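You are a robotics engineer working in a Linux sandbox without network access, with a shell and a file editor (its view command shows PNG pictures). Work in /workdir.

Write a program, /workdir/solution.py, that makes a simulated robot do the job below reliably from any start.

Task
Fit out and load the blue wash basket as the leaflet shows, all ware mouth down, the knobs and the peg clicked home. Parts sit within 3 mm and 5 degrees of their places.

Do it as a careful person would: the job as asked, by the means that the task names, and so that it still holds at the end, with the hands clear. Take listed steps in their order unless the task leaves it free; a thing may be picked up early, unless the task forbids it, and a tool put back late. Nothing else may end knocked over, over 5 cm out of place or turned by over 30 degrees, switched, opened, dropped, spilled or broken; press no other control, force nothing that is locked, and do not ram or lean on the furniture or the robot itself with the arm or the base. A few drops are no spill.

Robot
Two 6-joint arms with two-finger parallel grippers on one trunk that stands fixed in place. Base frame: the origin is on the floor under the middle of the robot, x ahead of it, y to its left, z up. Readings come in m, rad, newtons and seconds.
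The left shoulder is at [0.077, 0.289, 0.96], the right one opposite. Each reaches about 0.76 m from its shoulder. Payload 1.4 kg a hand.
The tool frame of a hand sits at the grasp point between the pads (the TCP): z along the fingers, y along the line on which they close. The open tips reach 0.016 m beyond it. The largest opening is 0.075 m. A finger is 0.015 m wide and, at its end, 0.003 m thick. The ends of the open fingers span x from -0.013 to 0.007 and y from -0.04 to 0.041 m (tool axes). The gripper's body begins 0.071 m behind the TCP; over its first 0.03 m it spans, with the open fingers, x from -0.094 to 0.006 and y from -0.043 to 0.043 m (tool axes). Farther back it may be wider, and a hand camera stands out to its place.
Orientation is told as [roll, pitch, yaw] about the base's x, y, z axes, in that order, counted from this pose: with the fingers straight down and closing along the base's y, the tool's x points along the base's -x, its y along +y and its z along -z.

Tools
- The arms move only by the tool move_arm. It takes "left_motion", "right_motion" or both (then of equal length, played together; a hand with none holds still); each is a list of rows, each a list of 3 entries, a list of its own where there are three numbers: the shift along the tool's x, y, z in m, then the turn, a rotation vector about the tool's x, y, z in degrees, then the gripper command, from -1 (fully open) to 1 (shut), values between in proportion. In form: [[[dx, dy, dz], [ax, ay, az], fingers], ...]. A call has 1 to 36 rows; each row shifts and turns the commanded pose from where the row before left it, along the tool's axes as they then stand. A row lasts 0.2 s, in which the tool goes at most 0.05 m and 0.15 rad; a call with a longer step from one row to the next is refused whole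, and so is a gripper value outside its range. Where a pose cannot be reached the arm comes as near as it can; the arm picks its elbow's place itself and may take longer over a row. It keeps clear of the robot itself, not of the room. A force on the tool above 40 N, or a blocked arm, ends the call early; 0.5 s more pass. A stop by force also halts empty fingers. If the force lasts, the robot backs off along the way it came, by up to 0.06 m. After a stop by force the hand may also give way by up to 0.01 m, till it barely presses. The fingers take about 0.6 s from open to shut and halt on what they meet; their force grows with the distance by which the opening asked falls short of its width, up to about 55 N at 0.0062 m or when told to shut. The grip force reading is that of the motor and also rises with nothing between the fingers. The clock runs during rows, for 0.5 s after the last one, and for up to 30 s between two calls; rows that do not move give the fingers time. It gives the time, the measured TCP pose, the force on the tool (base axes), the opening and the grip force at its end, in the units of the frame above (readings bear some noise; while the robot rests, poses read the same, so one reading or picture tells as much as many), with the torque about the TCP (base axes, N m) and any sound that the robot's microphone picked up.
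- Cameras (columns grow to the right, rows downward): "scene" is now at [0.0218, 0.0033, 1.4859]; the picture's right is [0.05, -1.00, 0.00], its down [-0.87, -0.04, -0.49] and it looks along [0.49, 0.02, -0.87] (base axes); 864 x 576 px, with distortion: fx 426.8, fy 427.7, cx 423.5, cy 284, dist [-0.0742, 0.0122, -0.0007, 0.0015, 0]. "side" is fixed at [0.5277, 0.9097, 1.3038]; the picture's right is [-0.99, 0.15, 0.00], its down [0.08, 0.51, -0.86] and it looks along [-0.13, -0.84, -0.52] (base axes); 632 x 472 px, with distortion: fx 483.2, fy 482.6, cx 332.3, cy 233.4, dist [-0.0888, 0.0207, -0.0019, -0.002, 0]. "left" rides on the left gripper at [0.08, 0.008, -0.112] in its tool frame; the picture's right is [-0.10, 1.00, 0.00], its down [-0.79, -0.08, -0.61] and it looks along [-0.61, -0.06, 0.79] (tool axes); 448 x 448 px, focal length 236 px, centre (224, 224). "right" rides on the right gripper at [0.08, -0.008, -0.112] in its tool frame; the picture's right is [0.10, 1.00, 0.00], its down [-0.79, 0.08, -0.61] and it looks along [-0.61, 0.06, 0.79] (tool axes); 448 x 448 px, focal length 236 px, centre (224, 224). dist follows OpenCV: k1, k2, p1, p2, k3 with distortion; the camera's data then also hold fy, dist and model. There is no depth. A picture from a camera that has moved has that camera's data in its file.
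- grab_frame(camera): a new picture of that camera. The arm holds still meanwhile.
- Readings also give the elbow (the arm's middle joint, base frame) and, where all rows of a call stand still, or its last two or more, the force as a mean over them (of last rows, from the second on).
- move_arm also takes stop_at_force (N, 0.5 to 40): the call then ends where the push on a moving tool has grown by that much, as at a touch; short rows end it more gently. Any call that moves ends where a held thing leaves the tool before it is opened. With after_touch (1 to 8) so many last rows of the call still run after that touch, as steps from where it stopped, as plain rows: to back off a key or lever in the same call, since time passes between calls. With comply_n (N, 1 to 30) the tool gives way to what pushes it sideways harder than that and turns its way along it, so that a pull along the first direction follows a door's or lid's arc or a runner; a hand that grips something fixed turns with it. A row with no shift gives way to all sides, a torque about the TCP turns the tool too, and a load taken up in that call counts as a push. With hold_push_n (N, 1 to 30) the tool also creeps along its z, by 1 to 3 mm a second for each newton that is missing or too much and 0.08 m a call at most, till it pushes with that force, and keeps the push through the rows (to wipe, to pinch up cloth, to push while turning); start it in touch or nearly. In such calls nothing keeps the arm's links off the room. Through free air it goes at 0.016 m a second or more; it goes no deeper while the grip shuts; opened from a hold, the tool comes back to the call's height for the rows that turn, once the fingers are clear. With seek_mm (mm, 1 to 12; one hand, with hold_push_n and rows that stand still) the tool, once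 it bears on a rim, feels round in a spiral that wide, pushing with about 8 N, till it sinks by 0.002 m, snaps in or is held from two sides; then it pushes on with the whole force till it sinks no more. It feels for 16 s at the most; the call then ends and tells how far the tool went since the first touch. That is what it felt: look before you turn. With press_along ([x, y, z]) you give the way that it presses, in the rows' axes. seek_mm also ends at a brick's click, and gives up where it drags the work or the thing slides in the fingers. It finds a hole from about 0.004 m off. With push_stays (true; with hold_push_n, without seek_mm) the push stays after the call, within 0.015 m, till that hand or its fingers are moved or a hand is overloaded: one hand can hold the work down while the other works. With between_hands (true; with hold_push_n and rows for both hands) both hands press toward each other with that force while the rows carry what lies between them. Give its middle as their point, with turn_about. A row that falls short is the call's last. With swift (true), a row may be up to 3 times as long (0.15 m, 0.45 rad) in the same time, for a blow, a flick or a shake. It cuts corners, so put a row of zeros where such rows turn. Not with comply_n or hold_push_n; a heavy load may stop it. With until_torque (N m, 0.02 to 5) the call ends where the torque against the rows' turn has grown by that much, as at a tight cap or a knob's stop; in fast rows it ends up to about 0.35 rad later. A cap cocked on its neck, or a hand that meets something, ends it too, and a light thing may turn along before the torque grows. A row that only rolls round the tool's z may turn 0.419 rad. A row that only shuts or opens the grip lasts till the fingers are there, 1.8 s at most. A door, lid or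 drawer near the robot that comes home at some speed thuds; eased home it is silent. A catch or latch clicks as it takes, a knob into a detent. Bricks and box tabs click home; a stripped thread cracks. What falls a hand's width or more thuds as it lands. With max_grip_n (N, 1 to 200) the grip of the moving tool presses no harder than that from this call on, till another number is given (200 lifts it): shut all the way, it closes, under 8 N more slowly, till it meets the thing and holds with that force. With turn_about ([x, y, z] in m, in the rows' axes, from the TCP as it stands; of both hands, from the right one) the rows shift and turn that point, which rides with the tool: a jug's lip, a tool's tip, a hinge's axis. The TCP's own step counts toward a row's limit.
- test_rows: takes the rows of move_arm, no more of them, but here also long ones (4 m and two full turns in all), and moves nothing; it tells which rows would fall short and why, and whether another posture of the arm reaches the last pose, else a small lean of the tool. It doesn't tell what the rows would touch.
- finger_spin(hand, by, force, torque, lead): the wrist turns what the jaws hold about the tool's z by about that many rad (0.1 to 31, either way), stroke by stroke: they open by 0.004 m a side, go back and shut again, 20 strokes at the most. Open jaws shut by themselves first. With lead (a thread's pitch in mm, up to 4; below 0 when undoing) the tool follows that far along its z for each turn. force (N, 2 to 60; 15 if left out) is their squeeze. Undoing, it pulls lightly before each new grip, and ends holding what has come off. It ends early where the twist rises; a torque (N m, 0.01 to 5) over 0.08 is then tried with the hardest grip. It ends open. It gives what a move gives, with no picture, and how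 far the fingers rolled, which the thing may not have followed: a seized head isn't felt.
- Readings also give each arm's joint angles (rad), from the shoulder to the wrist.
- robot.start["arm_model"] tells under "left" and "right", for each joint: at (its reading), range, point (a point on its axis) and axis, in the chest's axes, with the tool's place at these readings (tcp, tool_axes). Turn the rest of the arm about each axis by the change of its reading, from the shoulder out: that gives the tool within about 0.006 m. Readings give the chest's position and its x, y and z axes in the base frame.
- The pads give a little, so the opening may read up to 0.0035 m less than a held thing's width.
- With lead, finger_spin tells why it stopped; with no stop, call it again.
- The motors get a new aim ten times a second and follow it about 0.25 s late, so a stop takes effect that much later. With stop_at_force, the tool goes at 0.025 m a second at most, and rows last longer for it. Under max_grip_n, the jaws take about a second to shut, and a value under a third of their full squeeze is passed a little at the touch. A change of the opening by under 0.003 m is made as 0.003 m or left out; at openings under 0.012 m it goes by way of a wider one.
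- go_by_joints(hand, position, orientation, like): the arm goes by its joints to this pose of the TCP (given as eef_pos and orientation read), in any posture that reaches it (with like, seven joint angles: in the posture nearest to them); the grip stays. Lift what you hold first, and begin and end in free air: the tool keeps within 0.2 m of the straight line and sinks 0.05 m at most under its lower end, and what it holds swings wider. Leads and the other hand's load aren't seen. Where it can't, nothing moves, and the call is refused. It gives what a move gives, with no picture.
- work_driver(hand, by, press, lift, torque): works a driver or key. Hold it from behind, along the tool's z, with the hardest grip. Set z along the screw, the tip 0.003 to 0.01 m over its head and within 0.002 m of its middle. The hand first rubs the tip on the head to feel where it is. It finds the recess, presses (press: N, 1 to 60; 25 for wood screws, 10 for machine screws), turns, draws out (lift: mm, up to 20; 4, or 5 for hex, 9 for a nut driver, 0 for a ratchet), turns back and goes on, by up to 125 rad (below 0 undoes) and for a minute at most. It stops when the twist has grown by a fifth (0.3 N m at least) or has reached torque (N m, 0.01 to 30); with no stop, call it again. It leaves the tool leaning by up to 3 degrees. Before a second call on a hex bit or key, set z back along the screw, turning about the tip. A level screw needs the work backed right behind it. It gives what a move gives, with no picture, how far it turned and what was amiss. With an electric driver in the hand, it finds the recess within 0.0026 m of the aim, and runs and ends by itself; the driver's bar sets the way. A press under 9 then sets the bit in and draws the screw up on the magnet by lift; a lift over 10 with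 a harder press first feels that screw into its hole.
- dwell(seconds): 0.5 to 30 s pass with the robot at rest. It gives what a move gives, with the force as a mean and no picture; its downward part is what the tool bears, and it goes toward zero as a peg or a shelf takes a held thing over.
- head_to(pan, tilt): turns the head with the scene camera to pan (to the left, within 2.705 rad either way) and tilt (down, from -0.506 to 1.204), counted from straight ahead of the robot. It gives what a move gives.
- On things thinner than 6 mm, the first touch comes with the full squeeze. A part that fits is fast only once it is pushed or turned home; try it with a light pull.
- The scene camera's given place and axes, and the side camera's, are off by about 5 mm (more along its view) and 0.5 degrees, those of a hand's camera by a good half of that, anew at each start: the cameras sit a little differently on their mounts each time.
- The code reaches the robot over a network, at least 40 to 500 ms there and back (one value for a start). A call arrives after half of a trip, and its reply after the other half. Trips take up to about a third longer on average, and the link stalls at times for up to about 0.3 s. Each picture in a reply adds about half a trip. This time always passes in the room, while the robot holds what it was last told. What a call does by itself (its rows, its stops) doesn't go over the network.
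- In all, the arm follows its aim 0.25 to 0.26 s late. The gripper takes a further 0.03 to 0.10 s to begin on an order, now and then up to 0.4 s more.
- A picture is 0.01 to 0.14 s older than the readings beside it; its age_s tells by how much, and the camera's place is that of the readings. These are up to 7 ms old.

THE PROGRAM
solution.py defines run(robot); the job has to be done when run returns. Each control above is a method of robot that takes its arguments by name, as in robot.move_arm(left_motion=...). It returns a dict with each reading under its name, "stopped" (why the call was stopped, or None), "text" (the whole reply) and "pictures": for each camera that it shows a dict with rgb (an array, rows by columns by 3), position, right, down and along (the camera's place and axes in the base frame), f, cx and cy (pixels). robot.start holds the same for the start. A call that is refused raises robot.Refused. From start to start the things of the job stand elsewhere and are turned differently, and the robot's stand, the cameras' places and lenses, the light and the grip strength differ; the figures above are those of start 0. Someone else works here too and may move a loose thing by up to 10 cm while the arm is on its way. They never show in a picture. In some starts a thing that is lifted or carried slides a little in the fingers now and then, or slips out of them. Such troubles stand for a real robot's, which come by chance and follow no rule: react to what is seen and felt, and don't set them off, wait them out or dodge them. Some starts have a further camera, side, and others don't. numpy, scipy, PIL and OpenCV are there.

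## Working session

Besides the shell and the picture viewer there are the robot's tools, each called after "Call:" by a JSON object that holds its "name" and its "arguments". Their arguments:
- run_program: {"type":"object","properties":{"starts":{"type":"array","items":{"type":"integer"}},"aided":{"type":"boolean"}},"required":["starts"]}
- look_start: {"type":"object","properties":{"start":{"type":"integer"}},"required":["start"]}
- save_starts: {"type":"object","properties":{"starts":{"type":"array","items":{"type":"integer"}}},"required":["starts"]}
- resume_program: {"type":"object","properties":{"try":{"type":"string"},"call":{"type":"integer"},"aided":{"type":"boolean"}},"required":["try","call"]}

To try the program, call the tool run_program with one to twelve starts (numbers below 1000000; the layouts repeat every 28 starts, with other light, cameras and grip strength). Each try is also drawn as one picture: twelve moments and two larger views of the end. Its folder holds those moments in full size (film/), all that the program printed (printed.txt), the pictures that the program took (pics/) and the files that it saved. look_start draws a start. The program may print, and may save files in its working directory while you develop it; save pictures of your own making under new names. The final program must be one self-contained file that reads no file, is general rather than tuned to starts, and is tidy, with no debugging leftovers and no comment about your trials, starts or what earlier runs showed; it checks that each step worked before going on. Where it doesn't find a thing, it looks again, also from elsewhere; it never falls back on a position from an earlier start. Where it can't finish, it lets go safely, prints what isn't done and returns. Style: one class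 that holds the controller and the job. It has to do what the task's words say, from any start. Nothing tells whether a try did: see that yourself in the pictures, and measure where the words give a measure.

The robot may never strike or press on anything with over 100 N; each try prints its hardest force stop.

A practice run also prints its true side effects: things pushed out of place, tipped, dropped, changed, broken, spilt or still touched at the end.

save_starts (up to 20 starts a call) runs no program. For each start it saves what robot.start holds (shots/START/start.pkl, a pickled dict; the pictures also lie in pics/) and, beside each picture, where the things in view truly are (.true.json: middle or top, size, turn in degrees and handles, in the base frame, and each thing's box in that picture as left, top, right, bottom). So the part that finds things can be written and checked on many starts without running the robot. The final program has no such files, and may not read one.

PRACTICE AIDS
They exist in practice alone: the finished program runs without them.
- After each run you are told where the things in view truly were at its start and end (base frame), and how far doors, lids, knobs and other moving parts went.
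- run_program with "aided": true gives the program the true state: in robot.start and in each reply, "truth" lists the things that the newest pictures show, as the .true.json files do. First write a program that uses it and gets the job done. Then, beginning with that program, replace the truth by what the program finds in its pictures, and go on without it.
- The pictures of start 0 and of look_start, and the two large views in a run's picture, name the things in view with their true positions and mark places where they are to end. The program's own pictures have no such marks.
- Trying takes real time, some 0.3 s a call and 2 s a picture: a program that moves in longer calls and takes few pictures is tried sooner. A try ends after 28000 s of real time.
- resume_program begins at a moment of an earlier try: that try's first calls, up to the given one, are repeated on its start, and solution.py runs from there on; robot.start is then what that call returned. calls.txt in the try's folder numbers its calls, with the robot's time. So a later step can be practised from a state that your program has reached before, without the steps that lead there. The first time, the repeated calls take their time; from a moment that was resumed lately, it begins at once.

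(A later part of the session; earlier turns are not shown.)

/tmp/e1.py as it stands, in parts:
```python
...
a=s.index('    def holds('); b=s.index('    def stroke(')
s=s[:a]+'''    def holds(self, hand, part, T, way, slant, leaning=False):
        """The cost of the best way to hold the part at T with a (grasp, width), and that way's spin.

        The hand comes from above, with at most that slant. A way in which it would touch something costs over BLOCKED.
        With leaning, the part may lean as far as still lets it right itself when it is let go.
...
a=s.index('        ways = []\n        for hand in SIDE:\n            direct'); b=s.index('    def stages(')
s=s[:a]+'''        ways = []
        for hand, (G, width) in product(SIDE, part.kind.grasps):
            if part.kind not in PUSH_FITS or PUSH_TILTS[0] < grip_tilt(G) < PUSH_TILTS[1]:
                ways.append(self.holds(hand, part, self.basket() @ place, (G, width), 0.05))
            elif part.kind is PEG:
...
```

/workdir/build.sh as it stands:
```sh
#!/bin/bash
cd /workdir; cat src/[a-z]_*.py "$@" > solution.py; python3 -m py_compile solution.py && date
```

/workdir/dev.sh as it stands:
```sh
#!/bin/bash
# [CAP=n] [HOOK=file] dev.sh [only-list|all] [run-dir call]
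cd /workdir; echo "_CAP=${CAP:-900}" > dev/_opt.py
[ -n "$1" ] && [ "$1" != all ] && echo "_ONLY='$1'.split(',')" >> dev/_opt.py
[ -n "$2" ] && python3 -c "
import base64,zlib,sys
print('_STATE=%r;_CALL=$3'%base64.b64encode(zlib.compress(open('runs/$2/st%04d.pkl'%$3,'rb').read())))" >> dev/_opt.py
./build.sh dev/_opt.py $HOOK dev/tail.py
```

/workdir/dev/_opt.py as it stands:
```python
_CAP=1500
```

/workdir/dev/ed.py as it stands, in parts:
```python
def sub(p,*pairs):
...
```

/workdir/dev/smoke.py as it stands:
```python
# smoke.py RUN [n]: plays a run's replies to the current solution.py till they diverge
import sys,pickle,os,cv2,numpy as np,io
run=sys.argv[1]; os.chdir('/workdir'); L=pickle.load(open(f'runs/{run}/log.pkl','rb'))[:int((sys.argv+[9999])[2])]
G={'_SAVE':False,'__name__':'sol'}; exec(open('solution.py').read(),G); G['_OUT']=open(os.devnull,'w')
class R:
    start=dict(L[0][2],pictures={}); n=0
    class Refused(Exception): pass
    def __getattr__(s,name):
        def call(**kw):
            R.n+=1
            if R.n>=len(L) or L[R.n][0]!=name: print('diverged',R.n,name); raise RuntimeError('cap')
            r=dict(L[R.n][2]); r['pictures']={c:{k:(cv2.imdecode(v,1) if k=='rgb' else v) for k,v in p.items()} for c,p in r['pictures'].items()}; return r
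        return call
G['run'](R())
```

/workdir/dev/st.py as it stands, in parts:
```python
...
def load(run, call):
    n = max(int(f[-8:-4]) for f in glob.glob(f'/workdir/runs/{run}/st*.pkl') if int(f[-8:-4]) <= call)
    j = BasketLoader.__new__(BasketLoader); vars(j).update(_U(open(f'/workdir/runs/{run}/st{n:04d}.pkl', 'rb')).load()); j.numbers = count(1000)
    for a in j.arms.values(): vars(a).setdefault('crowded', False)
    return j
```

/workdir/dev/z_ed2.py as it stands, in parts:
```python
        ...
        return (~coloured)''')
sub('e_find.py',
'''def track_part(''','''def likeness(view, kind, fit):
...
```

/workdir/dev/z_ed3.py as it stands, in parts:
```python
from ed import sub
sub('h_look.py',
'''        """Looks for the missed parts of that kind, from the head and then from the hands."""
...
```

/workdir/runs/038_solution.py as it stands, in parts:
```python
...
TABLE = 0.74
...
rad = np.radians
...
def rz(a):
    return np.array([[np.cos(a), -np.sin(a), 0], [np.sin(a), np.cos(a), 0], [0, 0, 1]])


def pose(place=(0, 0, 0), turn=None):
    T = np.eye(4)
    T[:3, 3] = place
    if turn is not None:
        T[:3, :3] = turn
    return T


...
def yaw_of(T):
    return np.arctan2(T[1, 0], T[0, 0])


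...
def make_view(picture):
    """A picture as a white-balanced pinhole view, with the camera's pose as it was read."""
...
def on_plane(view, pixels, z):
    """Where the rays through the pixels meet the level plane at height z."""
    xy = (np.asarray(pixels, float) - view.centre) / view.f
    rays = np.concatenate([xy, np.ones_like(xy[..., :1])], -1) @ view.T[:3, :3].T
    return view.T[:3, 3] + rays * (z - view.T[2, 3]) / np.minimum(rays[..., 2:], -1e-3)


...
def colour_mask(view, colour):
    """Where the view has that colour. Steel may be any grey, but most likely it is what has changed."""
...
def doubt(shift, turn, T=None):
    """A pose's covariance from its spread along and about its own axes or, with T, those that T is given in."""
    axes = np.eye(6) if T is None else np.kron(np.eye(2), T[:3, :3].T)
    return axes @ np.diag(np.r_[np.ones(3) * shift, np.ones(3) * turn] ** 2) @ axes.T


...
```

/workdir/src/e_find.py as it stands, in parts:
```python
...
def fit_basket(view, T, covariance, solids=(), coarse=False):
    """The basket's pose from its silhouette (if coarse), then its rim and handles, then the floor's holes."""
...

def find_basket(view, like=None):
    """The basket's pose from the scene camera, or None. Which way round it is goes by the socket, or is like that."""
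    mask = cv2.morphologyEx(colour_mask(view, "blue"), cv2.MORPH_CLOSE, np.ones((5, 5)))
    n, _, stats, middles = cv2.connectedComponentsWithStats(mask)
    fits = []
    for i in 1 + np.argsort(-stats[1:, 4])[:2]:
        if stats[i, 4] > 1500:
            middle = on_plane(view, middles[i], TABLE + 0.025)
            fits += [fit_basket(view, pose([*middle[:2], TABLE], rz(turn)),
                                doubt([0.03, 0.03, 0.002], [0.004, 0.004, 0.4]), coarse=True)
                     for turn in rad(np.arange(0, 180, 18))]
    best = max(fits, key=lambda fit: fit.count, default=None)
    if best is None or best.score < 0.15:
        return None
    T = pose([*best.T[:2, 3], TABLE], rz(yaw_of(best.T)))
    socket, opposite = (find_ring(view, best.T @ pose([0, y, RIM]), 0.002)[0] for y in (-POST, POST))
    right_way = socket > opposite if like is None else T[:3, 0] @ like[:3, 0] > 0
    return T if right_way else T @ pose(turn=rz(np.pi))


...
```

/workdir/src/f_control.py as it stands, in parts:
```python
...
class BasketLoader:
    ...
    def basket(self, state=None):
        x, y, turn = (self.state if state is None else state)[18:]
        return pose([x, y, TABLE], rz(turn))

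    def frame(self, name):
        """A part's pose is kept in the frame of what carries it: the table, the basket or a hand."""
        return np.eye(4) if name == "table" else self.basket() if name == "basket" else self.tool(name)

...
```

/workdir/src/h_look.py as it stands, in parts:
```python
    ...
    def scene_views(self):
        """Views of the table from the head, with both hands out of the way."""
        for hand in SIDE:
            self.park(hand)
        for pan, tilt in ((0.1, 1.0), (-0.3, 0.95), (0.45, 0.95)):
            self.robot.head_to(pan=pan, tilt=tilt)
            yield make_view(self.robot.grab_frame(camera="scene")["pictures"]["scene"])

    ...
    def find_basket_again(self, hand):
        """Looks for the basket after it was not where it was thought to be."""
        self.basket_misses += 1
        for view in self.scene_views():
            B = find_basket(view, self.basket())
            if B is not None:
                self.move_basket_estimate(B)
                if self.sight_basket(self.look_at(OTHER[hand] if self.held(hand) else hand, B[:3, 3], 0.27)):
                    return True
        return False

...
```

View /workdir/v/a.png

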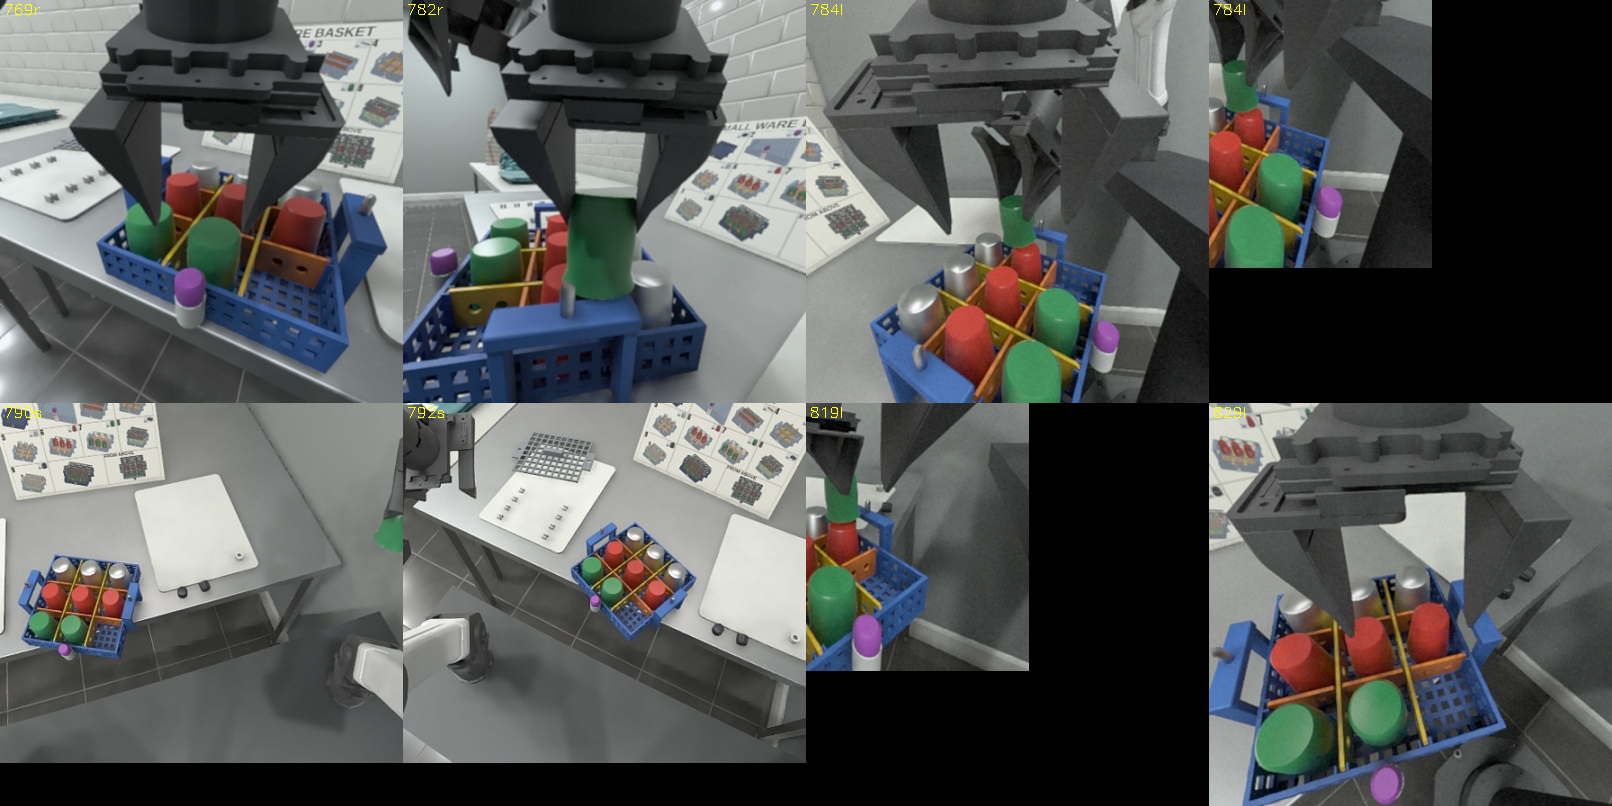

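```bash
cd /workdir/dev; sed -n 76,98p ../src/f_control.py; python3 - <<'E'
from ed import sub
sub('e_find.py',('def find_basket(','    best = max(fits, key=lambda fit: fit.count, default=None)'),'''def find_basket(view, like=None, load=()):
    """The basket's pose from the scene camera, or None. Which way round it is goes by the socket, or is like that.

    The load is what it holds, placed in its own frame.
    """
    mask = cv2.morphologyEx(colour_mask(view, "blue"), cv2.MORPH_CLOSE, np.ones((45, 45) if load else (5, 5)))
    n, _, stats, middles = cv2.connectedComponentsWithStats(mask)
    fits = []
    for i, turn in product(1 + np.argsort(-stats[1:, 4])[:2], rad(np.arange(0, 180, 18))):
        if stats[i, 4] > 1500:
            T = pose([*on_plane(view, middles[i], TABLE + 0.025)[:2], TABLE], rz(turn))
            for _ in range(2 if load else 1):
                fits.append(fit_basket(view, T, doubt([0.03, 0.03, 0.002], [0.004, 0.004, 0.4]),
                                       [(form, T @ inside) for form, inside in load], coarse=True))
                T = fits[-1].T
''')
E
cat > z8.py <<'E'
from y1 import *
import glob,os
from multiprocessing import Pool
def cases():
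    for d in sorted(glob.glob('/workdir/runs/03[68]_start*')):
        run=os.path.basename(d); L=[l.split() for l in open(d+'/calls.txt')]
        cs=[int(b[0]) for a,b in zip(L,L[1:]) if a[-1]=='head_to' and int(a[0])>100]
        for c in cs[:1]+cs[1:][:6 if '348' in run else 1]: yield run,c
def one(c):
    run,call=c; L=pickle.load(open(f'/workdir/runs/{run}/log.pkl','rb')); p=L[call][2]['pictures']['scene']; view=make_view(dict(p,rgb=cv2.imdecode(p['rgb'],1)))
    j=load(run,call); ld=[(q.kind.form,q.T) for q in j.parts if q.frame=='basket']; s=f'{run} {call} n{len(ld)} at {(j.basket()[:2,3]*1e3).round()} {np.degrees(j.state[20]):.0f}'
    for l in ((),ld):
        t=time.time(); B=find_basket(view,j.basket(),l); s+=' | '+('None' if B is None else f'{(B[:2,3]*1e3).round()} {np.degrees(yaw_of(B)):.0f} t{time.time()-t:.0f}')
    return s
if __name__=='__main__':
    for r in Pool(2).imap(one,list(cases())): print(r,flush=True)
E
export OMP_NUM_THREADS=1; time python3 z8.py
```

```text
        part.T = inv(self.frame(part.frame)) @ T

    def held(self, hand):
        return next((part for part in self.parts if part.frame == hand), None)

    def things(self, *but):
        return [(part.kind.form, self.pose_of(part)) for part in self.parts if part not in but]

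    def loose_things(self, *but):
        return [(part.kind.form, part.T) for part in self.parts if part.frame == "table" and part not in but]

    def standing(self, *but):
        """All that stands on the table or the trays."""
        return self.fixtures + [(BASKET, self.basket())] + self.things(*but)

    def obstacles(self, *but):
        return [TABLE_TOP] + self.bounds + self.trays + self.standing(*but)

    def support(self, point):
        """The height of the table, a tray or the basket's floor under the point."""
        probe = np.array([[*point[:2], TABLE + 0.004]])
        return TABLE + TRAY_TOP * (not self.trays or distance(probe, self.trays + [(BASKET, self.basket())])[0] < 0)

036_start320 544 n11 at [441.  92.] -89 | None | [444.  90.] -90 t3
036_start320 546 n11 at [441.  92.] -89 | [398.  87.] -90 t2 | [440.  88.] -90 t4
036_start321 284 n5 at [401. 111.] -89 | [399. 175.] -89 t2 | [399. 112.] -89 t2
036_start323 781 n15 at [411.   3.] -88 | None | [414.   2.] 1 t3
036_start331 482 n9 at [454.   2.] -92 | [454.  -0.] -92 t1 | [454.  -0.] -92 t3
038_start337 312 n5 at [413.  -3.] -87 | [412.  -3.] -87 t1 | [412.  -3.] -87 t2
038_start341 279 n5 at [453.  89.] -92 | [453.  88.] -92 t1 | [453.  88.] -92 t2
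038_start341 563 n11 at [452.  89.] -92 | None | [453.  88.] -92 t3
038_start344 337 n5 at [443. 103.] -90 | [442. 103.] -90 t1 | [442. 103.] -90 t2
038_start347 292 n5 at [443.  -3.] -91 | [444.  -3.] -91 t1 | [446.  -3.] -91 t2
038_start348 272 n5 at [434. 110.] -91 | [433. 112.] -91 t1 | [434. 112.] -91 t2
038_start348 788 n13 at [433. 110.] -90 | None | [388. 134.] -114 t3
038_start348 790 n13 at [433. 110.] -90 | None | [391. 134.] -114 t3
038_start348 792 n13 at [433. 110.] -90 | None | [384. 134.] -114 t6
038_start348 823 n13 at [433. 110.] -90 | None | [388. 134.] -114 t4
038_start348 825 n13 at [433. 110.] -90 | None | [391. 134.] -114 t3
038_start348 827 n13 at [433. 110.] -90 | [366. 103.] -114 t2 | [383. 134.] -114 t6
038_start350 288 n5 at [469.  33.] -88 | [468.  33.] -88 t1 | [469.  33.] -88 t2
038_start350 737 n11 at [468.  31.] -88 | None | [470.  33.] -88 t4
038_start352 249 n5 at [396.  91.] -92 | [395.  90.] -92 t1 | [394.  90.] -92 t2
038_start353 272 n5 at [402.  95.] -88 | [399. 174.] -88 t3 | [401.  96.] -88 t4
real	0m53.719s
user	1m35.749s
sys	0m3.164s
```

```bash
cd /workdir/dev; python3 - <<'E'
from ed import sub
sub('e_find.py','''    best = max(fits, key=lambda fit: fit.count, default=None)
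''','''    best = max(fits, key=lambda fit: fit.count * (like is None or 3 + abs(fit.T[:3, 0] @ like[:3, 0])), default=None)
''')
sub('h_look.py','''        self.basket_misses += 1
        for view in self.scene_views():
            B = find_basket(view, self.basket())
''','''        self.basket_misses += 1
        load = [(part.kind.form, part.T) for part in self.parts if part.frame == "basket"]
        for view in self.scene_views():
            B = find_basket(view, self.basket(), load)
''')
E
export OMP_NUM_THREADS=1; python3 -c "
from z8 import *
print(one(('036_start323',781))); print(one(('038_start348',788)))"; cd ..; W=120 dev/v.sh 038_start348 600 650; W=140 dev/v.sh 038_start347 190 215 NOTHING
```

```text
036_start323 781 n15 at [411.   3.] -88 | None | [413.   2.] -88 t4
038_start348 788 n13 at [433. 110.] -90 | None | [388. 134.] -114 t3
604 C T 7 [0.1 -0.2 0.8] yaw -0.1 [0.2 -0.9 0.9]
604 put T
608 B l T 0.48 0.70 n249 [0.1 0.1 -0.7][0. 0. -0.]
608 P l tasti basket T 0.82 n96 [0.9 -0.5 0.][0. -0. 0.]
608 CHECK tasting cup T [0.5 0.7 0.] 
608 PLAN tasting cup [645 -74 781] right tilt 43 w39 -> place [432 46 780] t2
612 P r tasti table T 0.87 n125 [5.4 -0.9 0.8][-0. 0. 0.1]
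614 P r tasti table T 0.84 n124 [1.3 0.3 0.3][-0. -0. -0.1]
617 pick T open 38.5 F 10
619 P r tasti right T 0.92 n103 [0.4 0.4 -1.6][-0.4 0.1 0.1]
621 P r tasti right False 0.15 n24 [0. 0. 0.][0. 0. 0.]
621 swung -56 [-10.1 0.1 26.8]
621 B r T 0.39 0.45 n57 [-0.3 0.7 -0.3][0. -0. -0.1]
624 W l T 0.50 0.59 n163
624 P l tasti right T 0.93 n41 [0.7 -0.2 -0.][0.1 0.3 -0.]
624 O T [[41.5, -16.6, 93.6]]
624 put False
626 P r tasti right T 0.97 n104 [0.3 0.2 0.][-0.1 -0.1 -0.3]
628 P r tasti right T 0.99 n105 [0. 0. -0.2][-0.2 -0.2 0.2]
628 O T [[0.8, 1.1, 21.3]]
645 C T 16 [0.7 -0.7 13.1] yaw 0.1 [0.9 2.2 8.4]
645 put T
647 set_aside T
190 P l lower left T 0.88 n106 [0.1 0.1 -0.][0.1 -0.1 0.2]
190 B l T 0.62 0.73 n552 [-0.5 -0.9 0.5][0. -0.1 -0.3]
191 W r T 0.60 0.62 n344
191 P r lower left T 0.69 n62 [-0.1 0.6 0.2][0.7 -0. -0.1]
191 O T [[-0.8, 0.7, 32.0], [-1.3, 0.7, 30.8]]
192 g T [-0.4 -1.3 7.2][-0.3 -0.1 -0.2] z44.2 [-0.5 0. 3.8]
193 put T
195 g T [-0.7 0.7 -1.3][0.1 0.1 -0.] z93.1 [0.2 -1. -0.2]
197 B l T 0.57 0.67 n519 [-0.4 0.5 0.3][-0. -0. 0.1]
197 P l lower basket T 0.79 n108 [0.1 -0. 0.4][0.1 0. 0.]
199 B l T 0.54 0.64 n366 [-0.8 0.6 0.][0. -0.1 0.1]
199 P l lower basket T 0.71 n138 [-0.1 -0.1 0.][-0.1 0. -0.]
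199 CHECK lower T [0.1 0. 0.4] 
199 STEP lower T
199 PLAN upper [482 306 767] left tilt -0 w3 -> place [444 30 766] t0
202 P l upper table T 0.86 n166 [0.3 0.1 -0.1][0. -0.2 0.4]
203 g T [0.1 0.8 0.4][-0. 0. 0.2] z67.3 [0.4 0.6 0.6]
204 g T [0.2 -0.7 -0.4][-0.3 -0.2 -0.1] z44.5 [-1.6 0.6 0.6]
205 pick T open 2.5 F 20
206 g T [-0.6 -1.3 -0.][-0. 0. -0.2] z94.4 [-0.7 -0.1 -1.1]
207 P l upper left T 0.80 n89 [0.7 -0.6 -0.2][0.1 -0.3 -0.1]
208 STOP stopped in row 5 (left hand): the held thing left the tool; the commanded pose is now the measured one
208 put False
209 set_aside T
211 g sync left T [0. -0.2 0.][0. 0. 0.]
215 P l upper table T 0.77 n131 [-0.7 -1.8 -1.1][0. 0. 0.4]
215 P l upper table T 0.69 n117 [0.9 0.6 -0.1][-0. 0. 0.]
215 examine upper T [483 296 767] x[4 100 0] t6
215 PLAN upper [517 304 766] left tilt -0 w3 -> place [444 30 766] t0
```

```bash
cd /workdir; awk 'length>120' src/*.py; CAP=1500 ./dev.sh all; export OMP_NUM_THREADS=1; python3 dev/smoke.py 038_start353 45 | tail -3; cp solution.py runs/039_solution.py
```

```text
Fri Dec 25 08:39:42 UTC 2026
diverged 45 grab_frame
cpu 22 calls 45
```

Call:
{"name": "run_program", "arguments": {"starts": [376,354,355,358,360,361,364,366]}}

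```text
start 376: the program ran to its end; ended at 2864 s after 1501 calls; force stops 0; side effects: wb cup1 is still touched; picture: runs/039_start376/film.png
truly, at the start (base frame, m): wash basket middle [0.487, 0.144, 0.789], turned 115.0 degrees; lower divider middle [0.4, 0.445, 0.767], turned -90.0 degrees; upper divider middle [0.468, 0.445, 0.767], turned -90.0 degrees; lower divider middle [0.434, 0.445, 0.767], turned -90.0 degrees; upper divider middle [0.502, 0.445, 0.767], turned -90.0 degrees; sauce pot middle [0.568, -0.16, 0.779], turned -90.0 degrees; sauce pot middle [0.485, -0.077, 0.779], turned -90.0 degrees; sauce pot middle [0.651, -0.243, 0.779], turned -90.0 degrees; tasting cup middle [0.485, -0.243, 0.781], turned -90.0 degrees; tasting cup middle [0.651, -0.077, 0.781], turned -90.0 degrees; tasting cup middle [0.485, -0.16, 0.781], turned -90.0 degrees; milk pot middle [0.568, -0.243, 0.779], turned -90.0 degrees; milk pot middle [0.568, -0.077, 0.779], turned -90.0 degrees; milk pot middle [0.651, -0.16, 0.779], turned -90.0 degrees; hold-down grid middle [0.664, 0.507, 0.761], turned 103.0 degrees; lock knob middle [0.361, -0.087, 0.75], turned 59.0 degrees
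truly, at the end (base frame, m): wash basket middle [0.429, 0.109, 0.789], turned -90.0 degrees; lower divider middle [0.472, 0.109, 0.767], turned 90.0 degrees; upper divider middle [0.44, 0.142, 0.767], turned -180.0 degrees; lower divider middle [0.407, 0.109, 0.767], turned -90.0 degrees; upper divider middle [0.44, 0.076, 0.767], turned -180.0 degrees; sauce pot middle [0.504, 0.109, 0.779], turned -53.0 degrees; sauce pot middle [0.504, 0.175, 0.779], turned -90.0 degrees; sauce pot middle [0.504, 0.044, 0.779], turned -60.0 degrees; tasting cup middle [0.438, 0.174, 0.781], turned -116.0 degrees; tasting cup middle [0.445, 0.047, 0.802], turned -129.0 degrees; tasting cup middle [0.439, 0.108, 0.781], turned -59.0 degrees; milk pot middle [0.568, -0.243, 0.779], turned -90.0 degrees; milk pot middle [0.568, -0.077, 0.779], turned -90.0 degrees; milk pot middle [0.651, -0.16, 0.779], turned -90.0 degrees; hold-down grid middle [0.685, 0.572, 0.761], turned 85.0 degrees; lock knob middle [0.361, -0.087, 0.75], turned 59.0 degrees
cpu 484 calls 1501

start 354: the program ran to its end; ended at 1719 s after 920 calls; force stops 0; side effects: none; picture: runs/039_start354/film.png
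truly, at the start (base frame, m): wash basket middle [0.403, 0.166, 0.789], turned 0.0 degrees; lower divider middle [0.35, 0.445, 0.767], turned -90.0 degrees; upper divider middle [0.418, 0.445, 0.767], turned -90.0 degrees; lower divider middle [0.384, 0.445, 0.767], turned -90.0 degrees; upper divider middle [0.452, 0.445, 0.767], turned -90.0 degrees; sauce pot middle [0.53, -0.158, 0.779], turned -87.0 degrees; sauce pot middle [0.443, -0.078, 0.779], turned -87.0 degrees; sauce pot middle [0.616, -0.237, 0.779], turned -87.0 degrees; tasting cup middle [0.451, -0.244, 0.781], turned -87.0 degrees; tasting cup middle [0.609, -0.071, 0.781], turned -87.0 degrees; tasting cup middle [0.447, -0.161, 0.781], turned -87.0 degrees; milk pot middle [0.533, -0.241, 0.779], turned -87.0 degrees; milk pot middle [0.526, -0.075, 0.779], turned -87.0 degrees; milk pot middle [0.613, -0.154, 0.779], turned -87.0 degrees; hold-down grid middle [0.565, 0.445, 0.761], turned -90.0 degrees; lock knob middle [0.37, -0.051, 0.758], turned -48.0 degrees
truly, at the end (base frame, m): wash basket middle [0.391, 0.107, 0.789], turned -88.0 degrees; lower divider middle [0.434, 0.108, 0.767], turned 92.0 degrees; upper divider middle [0.4, 0.14, 0.767], turned -179.0 degrees; lower divider middle [0.368, 0.107, 0.767], turned 91.0 degrees; upper divider middle [0.402, 0.075, 0.767], turned -178.0 degrees; sauce pot middle [0.467, 0.109, 0.779], turned -63.0 degrees; sauce pot middle [0.464, 0.174, 0.779], turned -82.0 degrees; sauce pot middle [0.468, 0.044, 0.779], turned 33.0 degrees; tasting cup middle [0.4, 0.171, 0.781], turned -38.0 degrees; tasting cup middle [0.402, 0.108, 0.781], turned -36.0 degrees; tasting cup middle [0.402, 0.042, 0.781], turned 156.0 degrees; milk pot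 middle [0.338, 0.105, 0.779], turned -46.0 degrees; milk pot middle [0.334, 0.171, 0.779], turned -65.0 degrees; milk pot middle [0.338, 0.04, 0.779], turned -34.0 degrees; hold-down grid middle [0.402, 0.107, 0.833], turned -88.0 degrees; lock knob middle [0.399, 0.219, 0.835], turned 3.0 degrees
cpu 311 calls 920

start 355: the program ran to its end; ended at 1682 s after 824 calls; force stops 0; side effects: none; picture: runs/039_start355/film.png
truly, at the start (base frame, m): wash basket middle [0.489, 0.12, 0.789], turned -92.0 degrees; lower divider middle [0.349, 0.399, 0.767], turned -90.0 degrees; upper divider middle [0.417, 0.4, 0.767], turned -90.0 degrees; lower divider middle [0.383, 0.4, 0.767], turned -90.0 degrees; upper divider middle [0.451, 0.4, 0.767], turned -90.0 degrees; sauce pot middle [0.518, -0.21, 0.779], turned -90.0 degrees; sauce pot middle [0.435, -0.127, 0.779], turned -90.0 degrees; sauce pot middle [0.601, -0.293, 0.779], turned -90.0 degrees; tasting cup middle [0.435, -0.293, 0.781], turned -90.0 degrees; tasting cup middle [0.601, -0.127, 0.781], turned -90.0 degrees; tasting cup middle [0.435, -0.21, 0.781], turned -90.0 degrees; milk pot middle [0.518, -0.293, 0.779], turned -90.0 degrees; milk pot middle [0.518, -0.127, 0.779], turned -90.0 degrees; milk pot middle [0.601, -0.21, 0.779], turned -90.0 degrees; hold-down grid middle [0.598, 0.468, 0.761], turned 108.0 degrees; lock knob middle [0.311, -0.223, 0.75], turned -144.0 degrees
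truly, at the end (base frame, m): wash basket middle [0.397, 0.054, 0.789], turned -91.0 degrees; lower divider middle [0.44, 0.053, 0.767], turned 89.0 degrees; upper divider middle [0.408, 0.086, 0.767], turned 179.0 degrees; lower divider middle [0.374, 0.054, 0.767], turned 89.0 degrees; upper divider middle [0.407, 0.021, 0.767], turned 179.0 degrees; sauce pot middle [0.472, 0.051, 0.779], turned -53.0 degrees; sauce pot middle [0.473, 0.118, 0.779], turned -80.0 degrees; sauce pot middle [0.471, -0.012, 0.779], turned -54.0 degrees; tasting cup middle [0.407, 0.119, 0.781], turned -34.0 degrees; tasting cup middle [0.405, -0.012, 0.781], turned -22.0 degrees; tasting cup middle [0.407, 0.053, 0.781], turned -50.0 degrees; milk pot middle [0.343, 0.119, 0.779], turned -41.0 degrees; milk pot middle [0.343, 0.054, 0.779], turned -58.0 degrees; milk pot middle [0.342, -0.011, 0.779], turned -46.0 degrees; hold-down grid middle [0.408, 0.053, 0.833], turned 89.0 degrees; lock knob middle [0.406, -0.058, 0.835], turned -120.0 degrees
cpu 301 calls 824

start 358: the program ran to its end; ended at 2122 s after 1081 calls; force stops 0; side effects: none; picture: runs/039_start358/film.png
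truly, at the start (base frame, m): wash basket middle [0.503, 0.12, 0.789], turned -177.0 degrees; lower divider middle [0.454, 0.407, 0.767], turned -93.0 degrees; upper divider middle [0.521, 0.404, 0.767], turned -93.0 degrees; lower divider middle [0.488, 0.405, 0.767], turned -93.0 degrees; upper divider middle [0.555, 0.402, 0.767], turned -93.0 degrees; sauce pot middle [0.618, -0.21, 0.779], turned -90.0 degrees; sauce pot middle [0.535, -0.127, 0.779], turned -90.0 degrees; sauce pot middle [0.701, -0.293, 0.779], turned -90.0 degrees; tasting cup middle [0.535, -0.293, 0.781], turned -90.0 degrees; tasting cup middle [0.701, -0.127, 0.781], turned -90.0 degrees; tasting cup middle [0.535, -0.21, 0.781], turned -90.0 degrees; milk pot middle [0.618, -0.293, 0.779], turned -90.0 degrees; milk pot middle [0.618, -0.127, 0.779], turned -90.0 degrees; milk pot middle [0.701, -0.21, 0.779], turned -90.0 degrees; hold-down grid middle [0.668, 0.397, 0.761], turned -93.0 degrees; lock knob middle [0.412, -0.192, 0.75], turned 143.0 degrees
truly, at the end (base frame, m): wash basket middle [0.481, 0.049, 0.789], turned -92.0 degrees; lower divider middle [0.523, 0.047, 0.767], turned 88.0 degrees; upper divider middle [0.492, 0.081, 0.767], turned 178.0 degrees; lower divider middle [0.458, 0.05, 0.767], turned 88.0 degrees; upper divider middle [0.489, 0.016, 0.767], turned 178.0 degrees; sauce pot middle [0.557, 0.046, 0.779], turned -63.0 degrees; sauce pot middle [0.559, 0.111, 0.779], turned -99.0 degrees; sauce pot middle [0.553, -0.018, 0.779], turned -61.0 degrees; tasting cup middle [0.491, 0.048, 0.781], turned -42.0 degrees; tasting cup middle [0.49, -0.017, 0.781], turned -132.0 degrees; tasting cup middle [0.494, 0.113, 0.781], turned -54.0 degrees; milk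 pot middle [0.429, 0.115, 0.779], turned -51.0 degrees; milk pot middle [0.426, 0.051, 0.779], turned -64.0 degrees; milk pot middle [0.425, -0.014, 0.779], turned -40.0 degrees; hold-down grid middle [0.492, 0.048, 0.833], turned -92.0 degrees; lock knob middle [0.487, -0.063, 0.835], turned 171.0 degrees
cpu 436 calls 1081

start 360: the program ran to its end; ended at 2181 s after 1050 calls; force stops 0; side effects: none; picture: runs/039_start360/film.png
truly, at the start (base frame, m): wash basket middle [0.437, 0.156, 0.789], turned -86.0 degrees; lower divider middle [0.308, 0.442, 0.767], turned -90.0 degrees; upper divider middle [0.376, 0.443, 0.767], turned -90.0 degrees; lower divider middle [0.342, 0.443, 0.767], turned -90.0 degrees; upper divider middle [0.41, 0.443, 0.767], turned -90.0 degrees; sauce pot middle [0.475, -0.143, 0.779], turned -96.0 degrees; sauce pot middle [0.402, -0.052, 0.779], turned -96.0 degrees; sauce pot middle [0.549, -0.234, 0.779], turned -96.0 degrees; tasting cup middle [0.384, -0.217, 0.781], turned -96.0 degrees; tasting cup middle [0.567, -0.069, 0.781], turned -96.0 degrees; tasting cup middle [0.393, -0.134, 0.781], turned -96.0 degrees; milk pot middle [0.467, -0.226, 0.779], turned -96.0 degrees; milk pot middle [0.484, -0.06, 0.779], turned -96.0 degrees; milk pot middle [0.558, -0.152, 0.779], turned -96.0 degrees; hold-down grid middle [0.521, 0.513, 0.761], turned -93.0 degrees; lock knob middle [0.311, -0.029, 0.758], turned -130.0 degrees
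truly, at the end (base frame, m): wash basket middle [0.398, 0.128, 0.789], turned -90.0 degrees; lower divider middle [0.44, 0.129, 0.767], turned 90.0 degrees; upper divider middle [0.408, 0.162, 0.767], turned 180.0 degrees; lower divider middle [0.375, 0.128, 0.767], turned 90.0 degrees; upper divider middle [0.408, 0.096, 0.767], turned 180.0 degrees; sauce pot middle [0.473, 0.128, 0.779], turned -55.0 degrees; sauce pot middle [0.473, 0.193, 0.779], turned -90.0 degrees; sauce pot middle [0.472, 0.063, 0.779], turned 15.0 degrees; tasting cup middle [0.408, 0.129, 0.781], turned -77.0 degrees; tasting cup middle [0.408, 0.064, 0.781], turned -135.0 degrees; tasting cup middle [0.407, 0.192, 0.781], turned -74.0 degrees; milk pot middle [0.342, 0.128, 0.779], turned -55.0 degrees; milk pot middle [0.342, 0.193, 0.779], turned 175.0 degrees; milk pot middle [0.343, 0.062, 0.779], turned -47.0 degrees; hold-down grid middle [0.409, 0.128, 0.833], turned -90.0 degrees; lock knob middle [0.408, 0.017, 0.835], turned -134.0 degrees
cpu 370 calls 1050

start 361: the program ran to its end; ended at 1537 s after 855 calls; force stops 0; side effects: none; picture: runs/039_start361/film.png
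truly, at the start (base frame, m): wash basket middle [0.559, 0.098, 0.789], turned 174.0 degrees; lower divider middle [0.398, 0.402, 0.767], turned -83.0 degrees; upper divider middle [0.466, 0.41, 0.767], turned -83.0 degrees; lower divider middle [0.432, 0.406, 0.767], turned -83.0 degrees; upper divider middle [0.5, 0.414, 0.767], turned -83.0 degrees; sauce pot middle [0.584, -0.205, 0.779], turned -90.0 degrees; sauce pot middle [0.501, -0.123, 0.779], turned -90.0 degrees; sauce pot middle [0.667, -0.288, 0.779], turned -90.0 degrees; tasting cup middle [0.501, -0.289, 0.781], turned -90.0 degrees; tasting cup middle [0.667, -0.122, 0.781], turned -90.0 degrees; tasting cup middle [0.501, -0.206, 0.781], turned -90.0 degrees; milk pot middle [0.584, -0.288, 0.779], turned -90.0 degrees; milk pot middle [0.584, -0.122, 0.779], turned -90.0 degrees; milk pot middle [0.667, -0.205, 0.779], turned -90.0 degrees; hold-down grid middle [0.612, 0.428, 0.761], turned -83.0 degrees; lock knob middle [0.402, -0.109, 0.758], turned 101.0 degrees
truly, at the end (base frame, m): wash basket middle [0.456, 0.054, 0.789], turned -90.0 degrees; lower divider middle [0.498, 0.054, 0.767], turned 90.0 degrees; upper divider middle [0.466, 0.087, 0.767], turned 180.0 degrees; lower divider middle [0.433, 0.054, 0.767], turned 90.0 degrees; upper divider middle [0.466, 0.022, 0.767], turned 180.0 degrees; sauce pot middle [0.53, 0.055, 0.779], turned -50.0 degrees; sauce pot middle [0.531, 0.119, 0.779], turned -95.0 degrees; sauce pot middle [0.53, -0.011, 0.779], turned -51.0 degrees; tasting cup middle [0.466, 0.055, 0.781], turned -48.0 degrees; tasting cup middle [0.465, -0.01, 0.781], turned -31.0 degrees; tasting cup middle [0.466, 0.12, 0.781], turned -53.0 degrees; milk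 pot middle [0.401, 0.12, 0.779], turned -48.0 degrees; milk pot middle [0.402, 0.056, 0.779], turned -58.0 degrees; milk pot middle [0.401, -0.01, 0.779], turned -59.0 degrees; hold-down grid middle [0.466, 0.055, 0.833], turned -90.0 degrees; lock knob middle [0.466, 0.166, 0.835], turned 120.0 degrees
cpu 283 calls 855

start 364: the program ran to its end; ended at 1612 s after 766 calls; force stops 0; side effects: none; picture: runs/039_start364/film.png
truly, at the start (base frame, m): wash basket middle [0.5, 0.051, 0.789], turned -29.0 degrees; lower divider middle [0.356, 0.38, 0.767], turned -94.0 degrees; upper divider middle [0.423, 0.375, 0.767], turned -94.0 degrees; lower divider middle [0.389, 0.378, 0.767], turned -94.0 degrees; upper divider middle [0.457, 0.373, 0.767], turned -94.0 degrees; sauce pot middle [0.518, -0.26, 0.779], turned -90.0 degrees; sauce pot middle [0.435, -0.177, 0.779], turned -90.0 degrees; sauce pot middle [0.601, -0.343, 0.779], turned -90.0 degrees; tasting cup middle [0.435, -0.343, 0.781], turned -90.0 degrees; tasting cup middle [0.601, -0.177, 0.781], turned -90.0 degrees; tasting cup middle [0.435, -0.26, 0.781], turned -90.0 degrees; milk pot middle [0.518, -0.343, 0.779], turned -90.0 degrees; milk pot middle [0.518, -0.177, 0.779], turned -90.0 degrees; milk pot middle [0.601, -0.26, 0.779], turned -90.0 degrees; hold-down grid middle [0.57, 0.365, 0.761], turned -94.0 degrees; lock knob middle [0.333, -0.136, 0.758], turned 167.0 degrees
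truly, at the end (base frame, m): wash basket middle [0.393, 0.012, 0.789], turned -88.0 degrees; lower divider middle [0.436, 0.014, 0.767], turned 92.0 degrees; upper divider middle [0.403, 0.045, 0.767], turned -177.0 degrees; lower divider middle [0.37, 0.011, 0.767], turned 92.0 degrees; upper divider middle [0.405, -0.02, 0.767], turned -177.0 degrees; sauce pot middle [0.466, 0.081, 0.779], turned -47.0 degrees; sauce pot middle [0.469, 0.016, 0.779], turned -48.0 degrees; sauce pot middle [0.471, -0.048, 0.779], turned -37.0 degrees; tasting cup middle [0.401, 0.077, 0.781], turned -135.0 degrees; tasting cup middle [0.407, -0.051, 0.781], turned -138.0 degrees; tasting cup middle [0.403, 0.013, 0.781], turned -37.0 degrees; milk pot middle [0.336, 0.075, 0.779], turned -30.0 degrees; milk pot middle [0.339, 0.01, 0.779], turned -45.0 degrees; milk pot middle [0.341, -0.055, 0.779], turned -40.0 degrees; hold-down grid middle [0.404, 0.013, 0.833], turned -88.0 degrees; lock knob middle [0.408, -0.099, 0.835], turned -122.0 degrees
cpu 288 calls 766

start 366: the program ran to its end; ended at 1886 s after 880 calls; force stops 0; side effects: none; picture: runs/039_start366/film.png
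truly, at the start (base frame, m): wash basket middle [0.504, 0.142, 0.789], turned 178.0 degrees; lower divider middle [0.415, 0.485, 0.767], turned -91.0 degrees; upper divider middle [0.483, 0.484, 0.767], turned -91.0 degrees; lower divider middle [0.449, 0.484, 0.767], turned -91.0 degrees; upper divider middle [0.517, 0.483, 0.767], turned -91.0 degrees; sauce pot middle [0.568, -0.16, 0.779], turned -90.0 degrees; sauce pot middle [0.485, -0.077, 0.779], turned -90.0 degrees; sauce pot middle [0.651, -0.243, 0.779], turned -90.0 degrees; tasting cup middle [0.485, -0.243, 0.781], turned -90.0 degrees; tasting cup middle [0.651, -0.077, 0.781], turned -90.0 degrees; tasting cup middle [0.485, -0.16, 0.781], turned -90.0 degrees; milk pot middle [0.568, -0.243, 0.779], turned -90.0 degrees; milk pot middle [0.568, -0.077, 0.779], turned -90.0 degrees; milk pot middle [0.651, -0.16, 0.779], turned -90.0 degrees; hold-down grid middle [0.63, 0.482, 0.761], turned -91.0 degrees; lock knob middle [0.407, -0.02, 0.75], turned -8.0 degrees
truly, at the end (base frame, m): wash basket middle [0.431, 0.141, 0.789], turned -91.0 degrees; lower divider middle [0.474, 0.14, 0.767], turned 89.0 degrees; upper divider middle [0.442, 0.174, 0.767], turned 179.0 degrees; lower divider middle [0.408, 0.142, 0.767], turned 89.0 degrees; upper divider middle [0.44, 0.107, 0.767], turned 179.0 degrees; sauce pot middle [0.506, 0.139, 0.779], turned -56.0 degrees; sauce pot middle [0.506, 0.205, 0.779], turned -92.0 degrees; sauce pot middle [0.504, 0.074, 0.779], turned -52.0 degrees; tasting cup middle [0.443, 0.206, 0.781], turned -53.0 degrees; tasting cup middle [0.441, 0.141, 0.781], turned -69.0 degrees; tasting cup middle [0.441, 0.075, 0.781], turned -35.0 degrees; milk pot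 middle [0.378, 0.206, 0.779], turned -122.0 degrees; milk pot middle [0.375, 0.141, 0.779], turned -59.0 degrees; milk pot middle [0.374, 0.077, 0.779], turned -39.0 degrees; hold-down grid middle [0.441, 0.14, 0.833], turned -91.0 degrees; lock knob middle [0.443, 0.252, 0.835], turned 67.0 degrees
cpu 271 calls 880
```

```bash
cd /workdir; grep -v "^[0-9|]*    " runs/039_start376/dbg.txt | awk -F'|' '$1>400' | cut -c1-110 | head -70; for r in 354 355 358 360 361 364 366; do echo == $r;  grep -i "put False\|pick False\|search\|set_aside\|thud\|refind\|swung" runs/039_start$r/dbg.txt | cut -c1-90 | head -12; done
```

```text
402|882  set_aside True
407|893  examine peg True [435 121 763] ax[-34  25  91]   t9
407|893 PLAN peg [435 121 763] ax[-34  25  91] left tilt 10 w20 -> place [353  74 794] ax[  0   0 100] t2
413|913  pick True open 20.1 F 39
476|999  put False
487|1016  put True
489|1019  set_aside True
494|1030  examine peg True [454 100 772] ax[  0   0 100]   t9
494|1030 PLAN peg [454 100 772] ax[  0   0 100] left tilt 18 w20 -> place [354  74 794] ax[  0   0 100] t3
505|1057  pick False open 33.7 F 0
510|1067  examine peg True [455  99 766] ax[  0   0 100]   t7
510|1067 PLAN peg [455  99 766] ax[  0   0 100] right tilt 31 w20 -> place [354  74 794] ax[  0   0 100] t3
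522|1098  pick True open 19.4 F 40
526|1105  holder [ 0. -1.  0.]
533|1118   swung 0 [ 2.1 -0.1 11.5]
533|1118  put False
546|1147  put True
548|1150  set_aside True
554|1174  examine peg True [448  46 759] ax[   1   -5 -100]   t9
554|1174 PLAN peg [448  46 759] ax[   1   -5 -100] left tilt -135 w20 -> stage [434 122 759] ax[-55  69 -47] t
563|1206  pick True open 19.7 F 38
577|1230  put True
584|1244  examine peg True [438 117 760] ax[-60  80   5]   t10
584|1244 PLAN peg [438 117 760] ax[-60  80   5] left tilt -75 w20 -> stage [445  53 758] ax[-93  36   0] t7
590|1269  pick True open 19.7 F 39
602|1286  put True
604|1288 STEP peg False
610|1304  examine peg True [443  45 761] ax[-93  37   3]   t9
610|1304 PLAN lower divider [406 439 767] ax[  0   0 100] left tilt -0 w3 -> place [497  96 766] ax[  0   0 10
618|1326  pick True open 2.0 F 50
640|1361  put True
646|1372 CHECK lower divider True [-0.1  0.2  1.2] 
646|1372 PLAN lower divider [435 442 767] ax[  0   0 100] left tilt -0 w3 -> place [433  86 766] ax[  0   0 10
654|1387  pick True open 2.4 F 21
913|1688  put False
914|1689   SOUND  as far as the arm can: row 2 (row 2: joint 4 at its end (1 is at the shoulder); short by 0.0
925|1708  put True
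927|1710   SOUND  as far as the arm can: row 3 (row 3: joint 4 at its end (1 is at the shoulder); short by 0.0
928|1711  set_aside True
933|1724  examine lower divider True [431 469 796] ax[-1 29 96] x[  9  95 -28]  t12
933|1724 PLAN lower divider [431 469 796] ax[-1 29 96] left tilt 10 w3 -> place [428  87 766] ax[  0   0 100] 
941|1750  pick False open 16.0 F 0
946|1761  examine lower divider True [431 470 796] ax[-2 29 96] x[  9  95 -29]  t8
950|1778  examine upper divider True [460 504 767] ax[  0   0 100] x[29 96  0]  t10
954|1797  examine upper divider False [502 444 767] ax[  0   0 100] x[  2 100   0]  t6
954|1797 PLAN lower divider [431 469 795] ax[-2 29 96] left tilt 18 w3 -> place [428  87 766] ax[  0   0 100] 
962|1818  pick False open 15.6 F 0
967|1829  examine lower divider True [430 469 795] ax[-1 29 96] x[  9  95 -29]  t6
967|1829 PLAN lower divider [430 469 795] ax[-1 29 96] left tilt 25 w3 -> place [428  87 766] ax[  0   0 100] 
975|1849  pick False open 16.0 F 0
980|1860  examine lower divider True [431 469 795] ax[-1 29 96] x[  9  95 -29]  t7
980|1860 PLAN lower divider [431 469 795] ax[-1 29 96] left tilt 31 w3 -> place [428  87 766] ax[  0   0 100] 
988|1882  pick False open 15.6 F 0
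993|1894  examine lower divider True [431 470 795] ax[-1 29 96] x[  9  95 -29]  t7
993|1894 PLAN lower divider [431 470 795] ax[-1 29 96] left tilt 36 w3 -> place [428  87 766] ax[  0   0 100] 
1001|1915  pick False open 15.6 F 0
1006|1926  examine lower divider True [431 471 795] ax[-1 29 96] x[  9  95 -29]  t7
1006|1926 PLAN lower divider [431 471 795] ax[-1 29 96] left tilt 40 w3 -> place [428  87 766] ax[  0   0 100]
1014|1948  pick False open 16.0 F 0
1019|1959  examine lower divider True [430 472 795] ax[-1 29 96] x[  9  95 -29]  t5
1019|1959 PLAN lower divider [430 472 795] ax[-1 29 96] left tilt 10 w3 -> place [428  87 766] ax[  0   0 100]
1027|1977  pick False open 16.0 F 0
1032|1988  examine lower divider True [431 473 795] ax[-1 29 96] x[  9  95 -29]  t5
1032|1988 PLAN lower divider [431 473 795] ax[-1 29 96] left tilt -10 w3 -> place [428  87 766] ax[  0   0 100
1040|2008  pick False open 16.0 F 0
1045|2021  examine lower divider True [431 473 795] ax[-1 28 96] x[  9  96 -28]  t5
1045|2021 PLAN lower divider [431 473 795] ax[-1 28 96] left tilt 18 w3 -> place [428  87 766] ax[  0   0 100]
1051|2036  pick True open 2.0 F 50
1063|2072  refind True [386 325 740] ax[  0   0 100] -89
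1083|2108  put True
== 354
74|202   swung 42 [-1.8  0.1 11.1]
82|216   swung 20 [-2.4  0.1 10.9]
476|896   SOUND heard: thud
476|896  put False
477|900  set_aside True
487|932  search tasting cup True ['[615 -73 781] ax[  0   0 100]', '[439 -79 774] ax[ 89 -
== 355
39|102  refind True [496  88 740] ax[  0   0 100] -91
122|349   swung 35 [-1.7  0.5  9.9]
129|368   swung 17 [-2.   0.4  9.9]
715|1476   SOUND heard: thud
715|1476  put False
716|1477  set_aside True
== 358
130|358   swung 31 [ 0.3  0.  11.8]
137|372   swung 21 [ 0.1 -0.1 11.6]
331|694  pick False open 57.6 F 0
505|994  pick False open 55.8 F 0
519|1028  pick False open 53.7 F 0
533|1060  pick False open 53.7 F 0
547|1094  pick False open 53.7 F 0
561|1130  pick False open 53.7 F 0
575|1166  pick False open 55.8 F 0
589|1201  pick False open 53.7 F 0
603|1235  pick False open 55.8 F 0
617|1272  pick False open 53.7 F 0
== 360
139|406   swung 76 [-0.8 -0.3  7.9]
148|425   swung 43 [-0.4  0.   7.3]
157|442   swung 14 [-1.2 -0.2  6.9]
970|2020  pick False open 35.1 F 0
978|2048  search knob True ['[ 306 -112  758] ax[  0   0 100]', '[370 -90 758] ax[  0   0 
== 361
107|292   swung 11 [-0.1 -0.2 12.6]
739|1311  pick False open 74.9 F 0
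== 364
106|321   swung 33 [-1.3  0.4 13. ]
113|334   swung 13 [-1.8  0.3 12.9]
== 366
75|221   swung 32 [ 0.3 -0.1 13.5]
82|236   swung 16 [-0.2 -0.2 13.5]
391|859  put False
392|862  set_aside True
401|884  search tasting cup True ['[ 484 -249  781] ax[  0   0 100]', '[654 -79 781] ax[  
```

```bash
cd /workdir; ls; cat build.sh; wc -l src/*.py; ls runs | tail -20
```

```text
__pycache__
build.sh
dev
dev.sh
kin.py
mont.py
pics
rect.py
runs
shots
solution.py
src
start0
v
#!/bin/bash
cd /workdir; cat src/[a-z]_*.py "$@" > solution.py; python3 -m py_compile solution.py && date
   142 src/a_geom.py
    97 src/b_shape.py
   214 src/c_models.py
   226 src/d_vision.py
   244 src/e_find.py
   281 src/f_control.py
   218 src/g_plan.py
   354 src/h_look.py
   487 src/i_job.py
  2263 total
037_start318
037_start319
038_solution.py
038_start337
038_start341
038_start344
038_start347
038_start348
038_start350
038_start352
038_start353
039_solution.py
039_start354
039_start355
039_start358
039_start360
039_start361
039_start364
039_start366
039_start376
```

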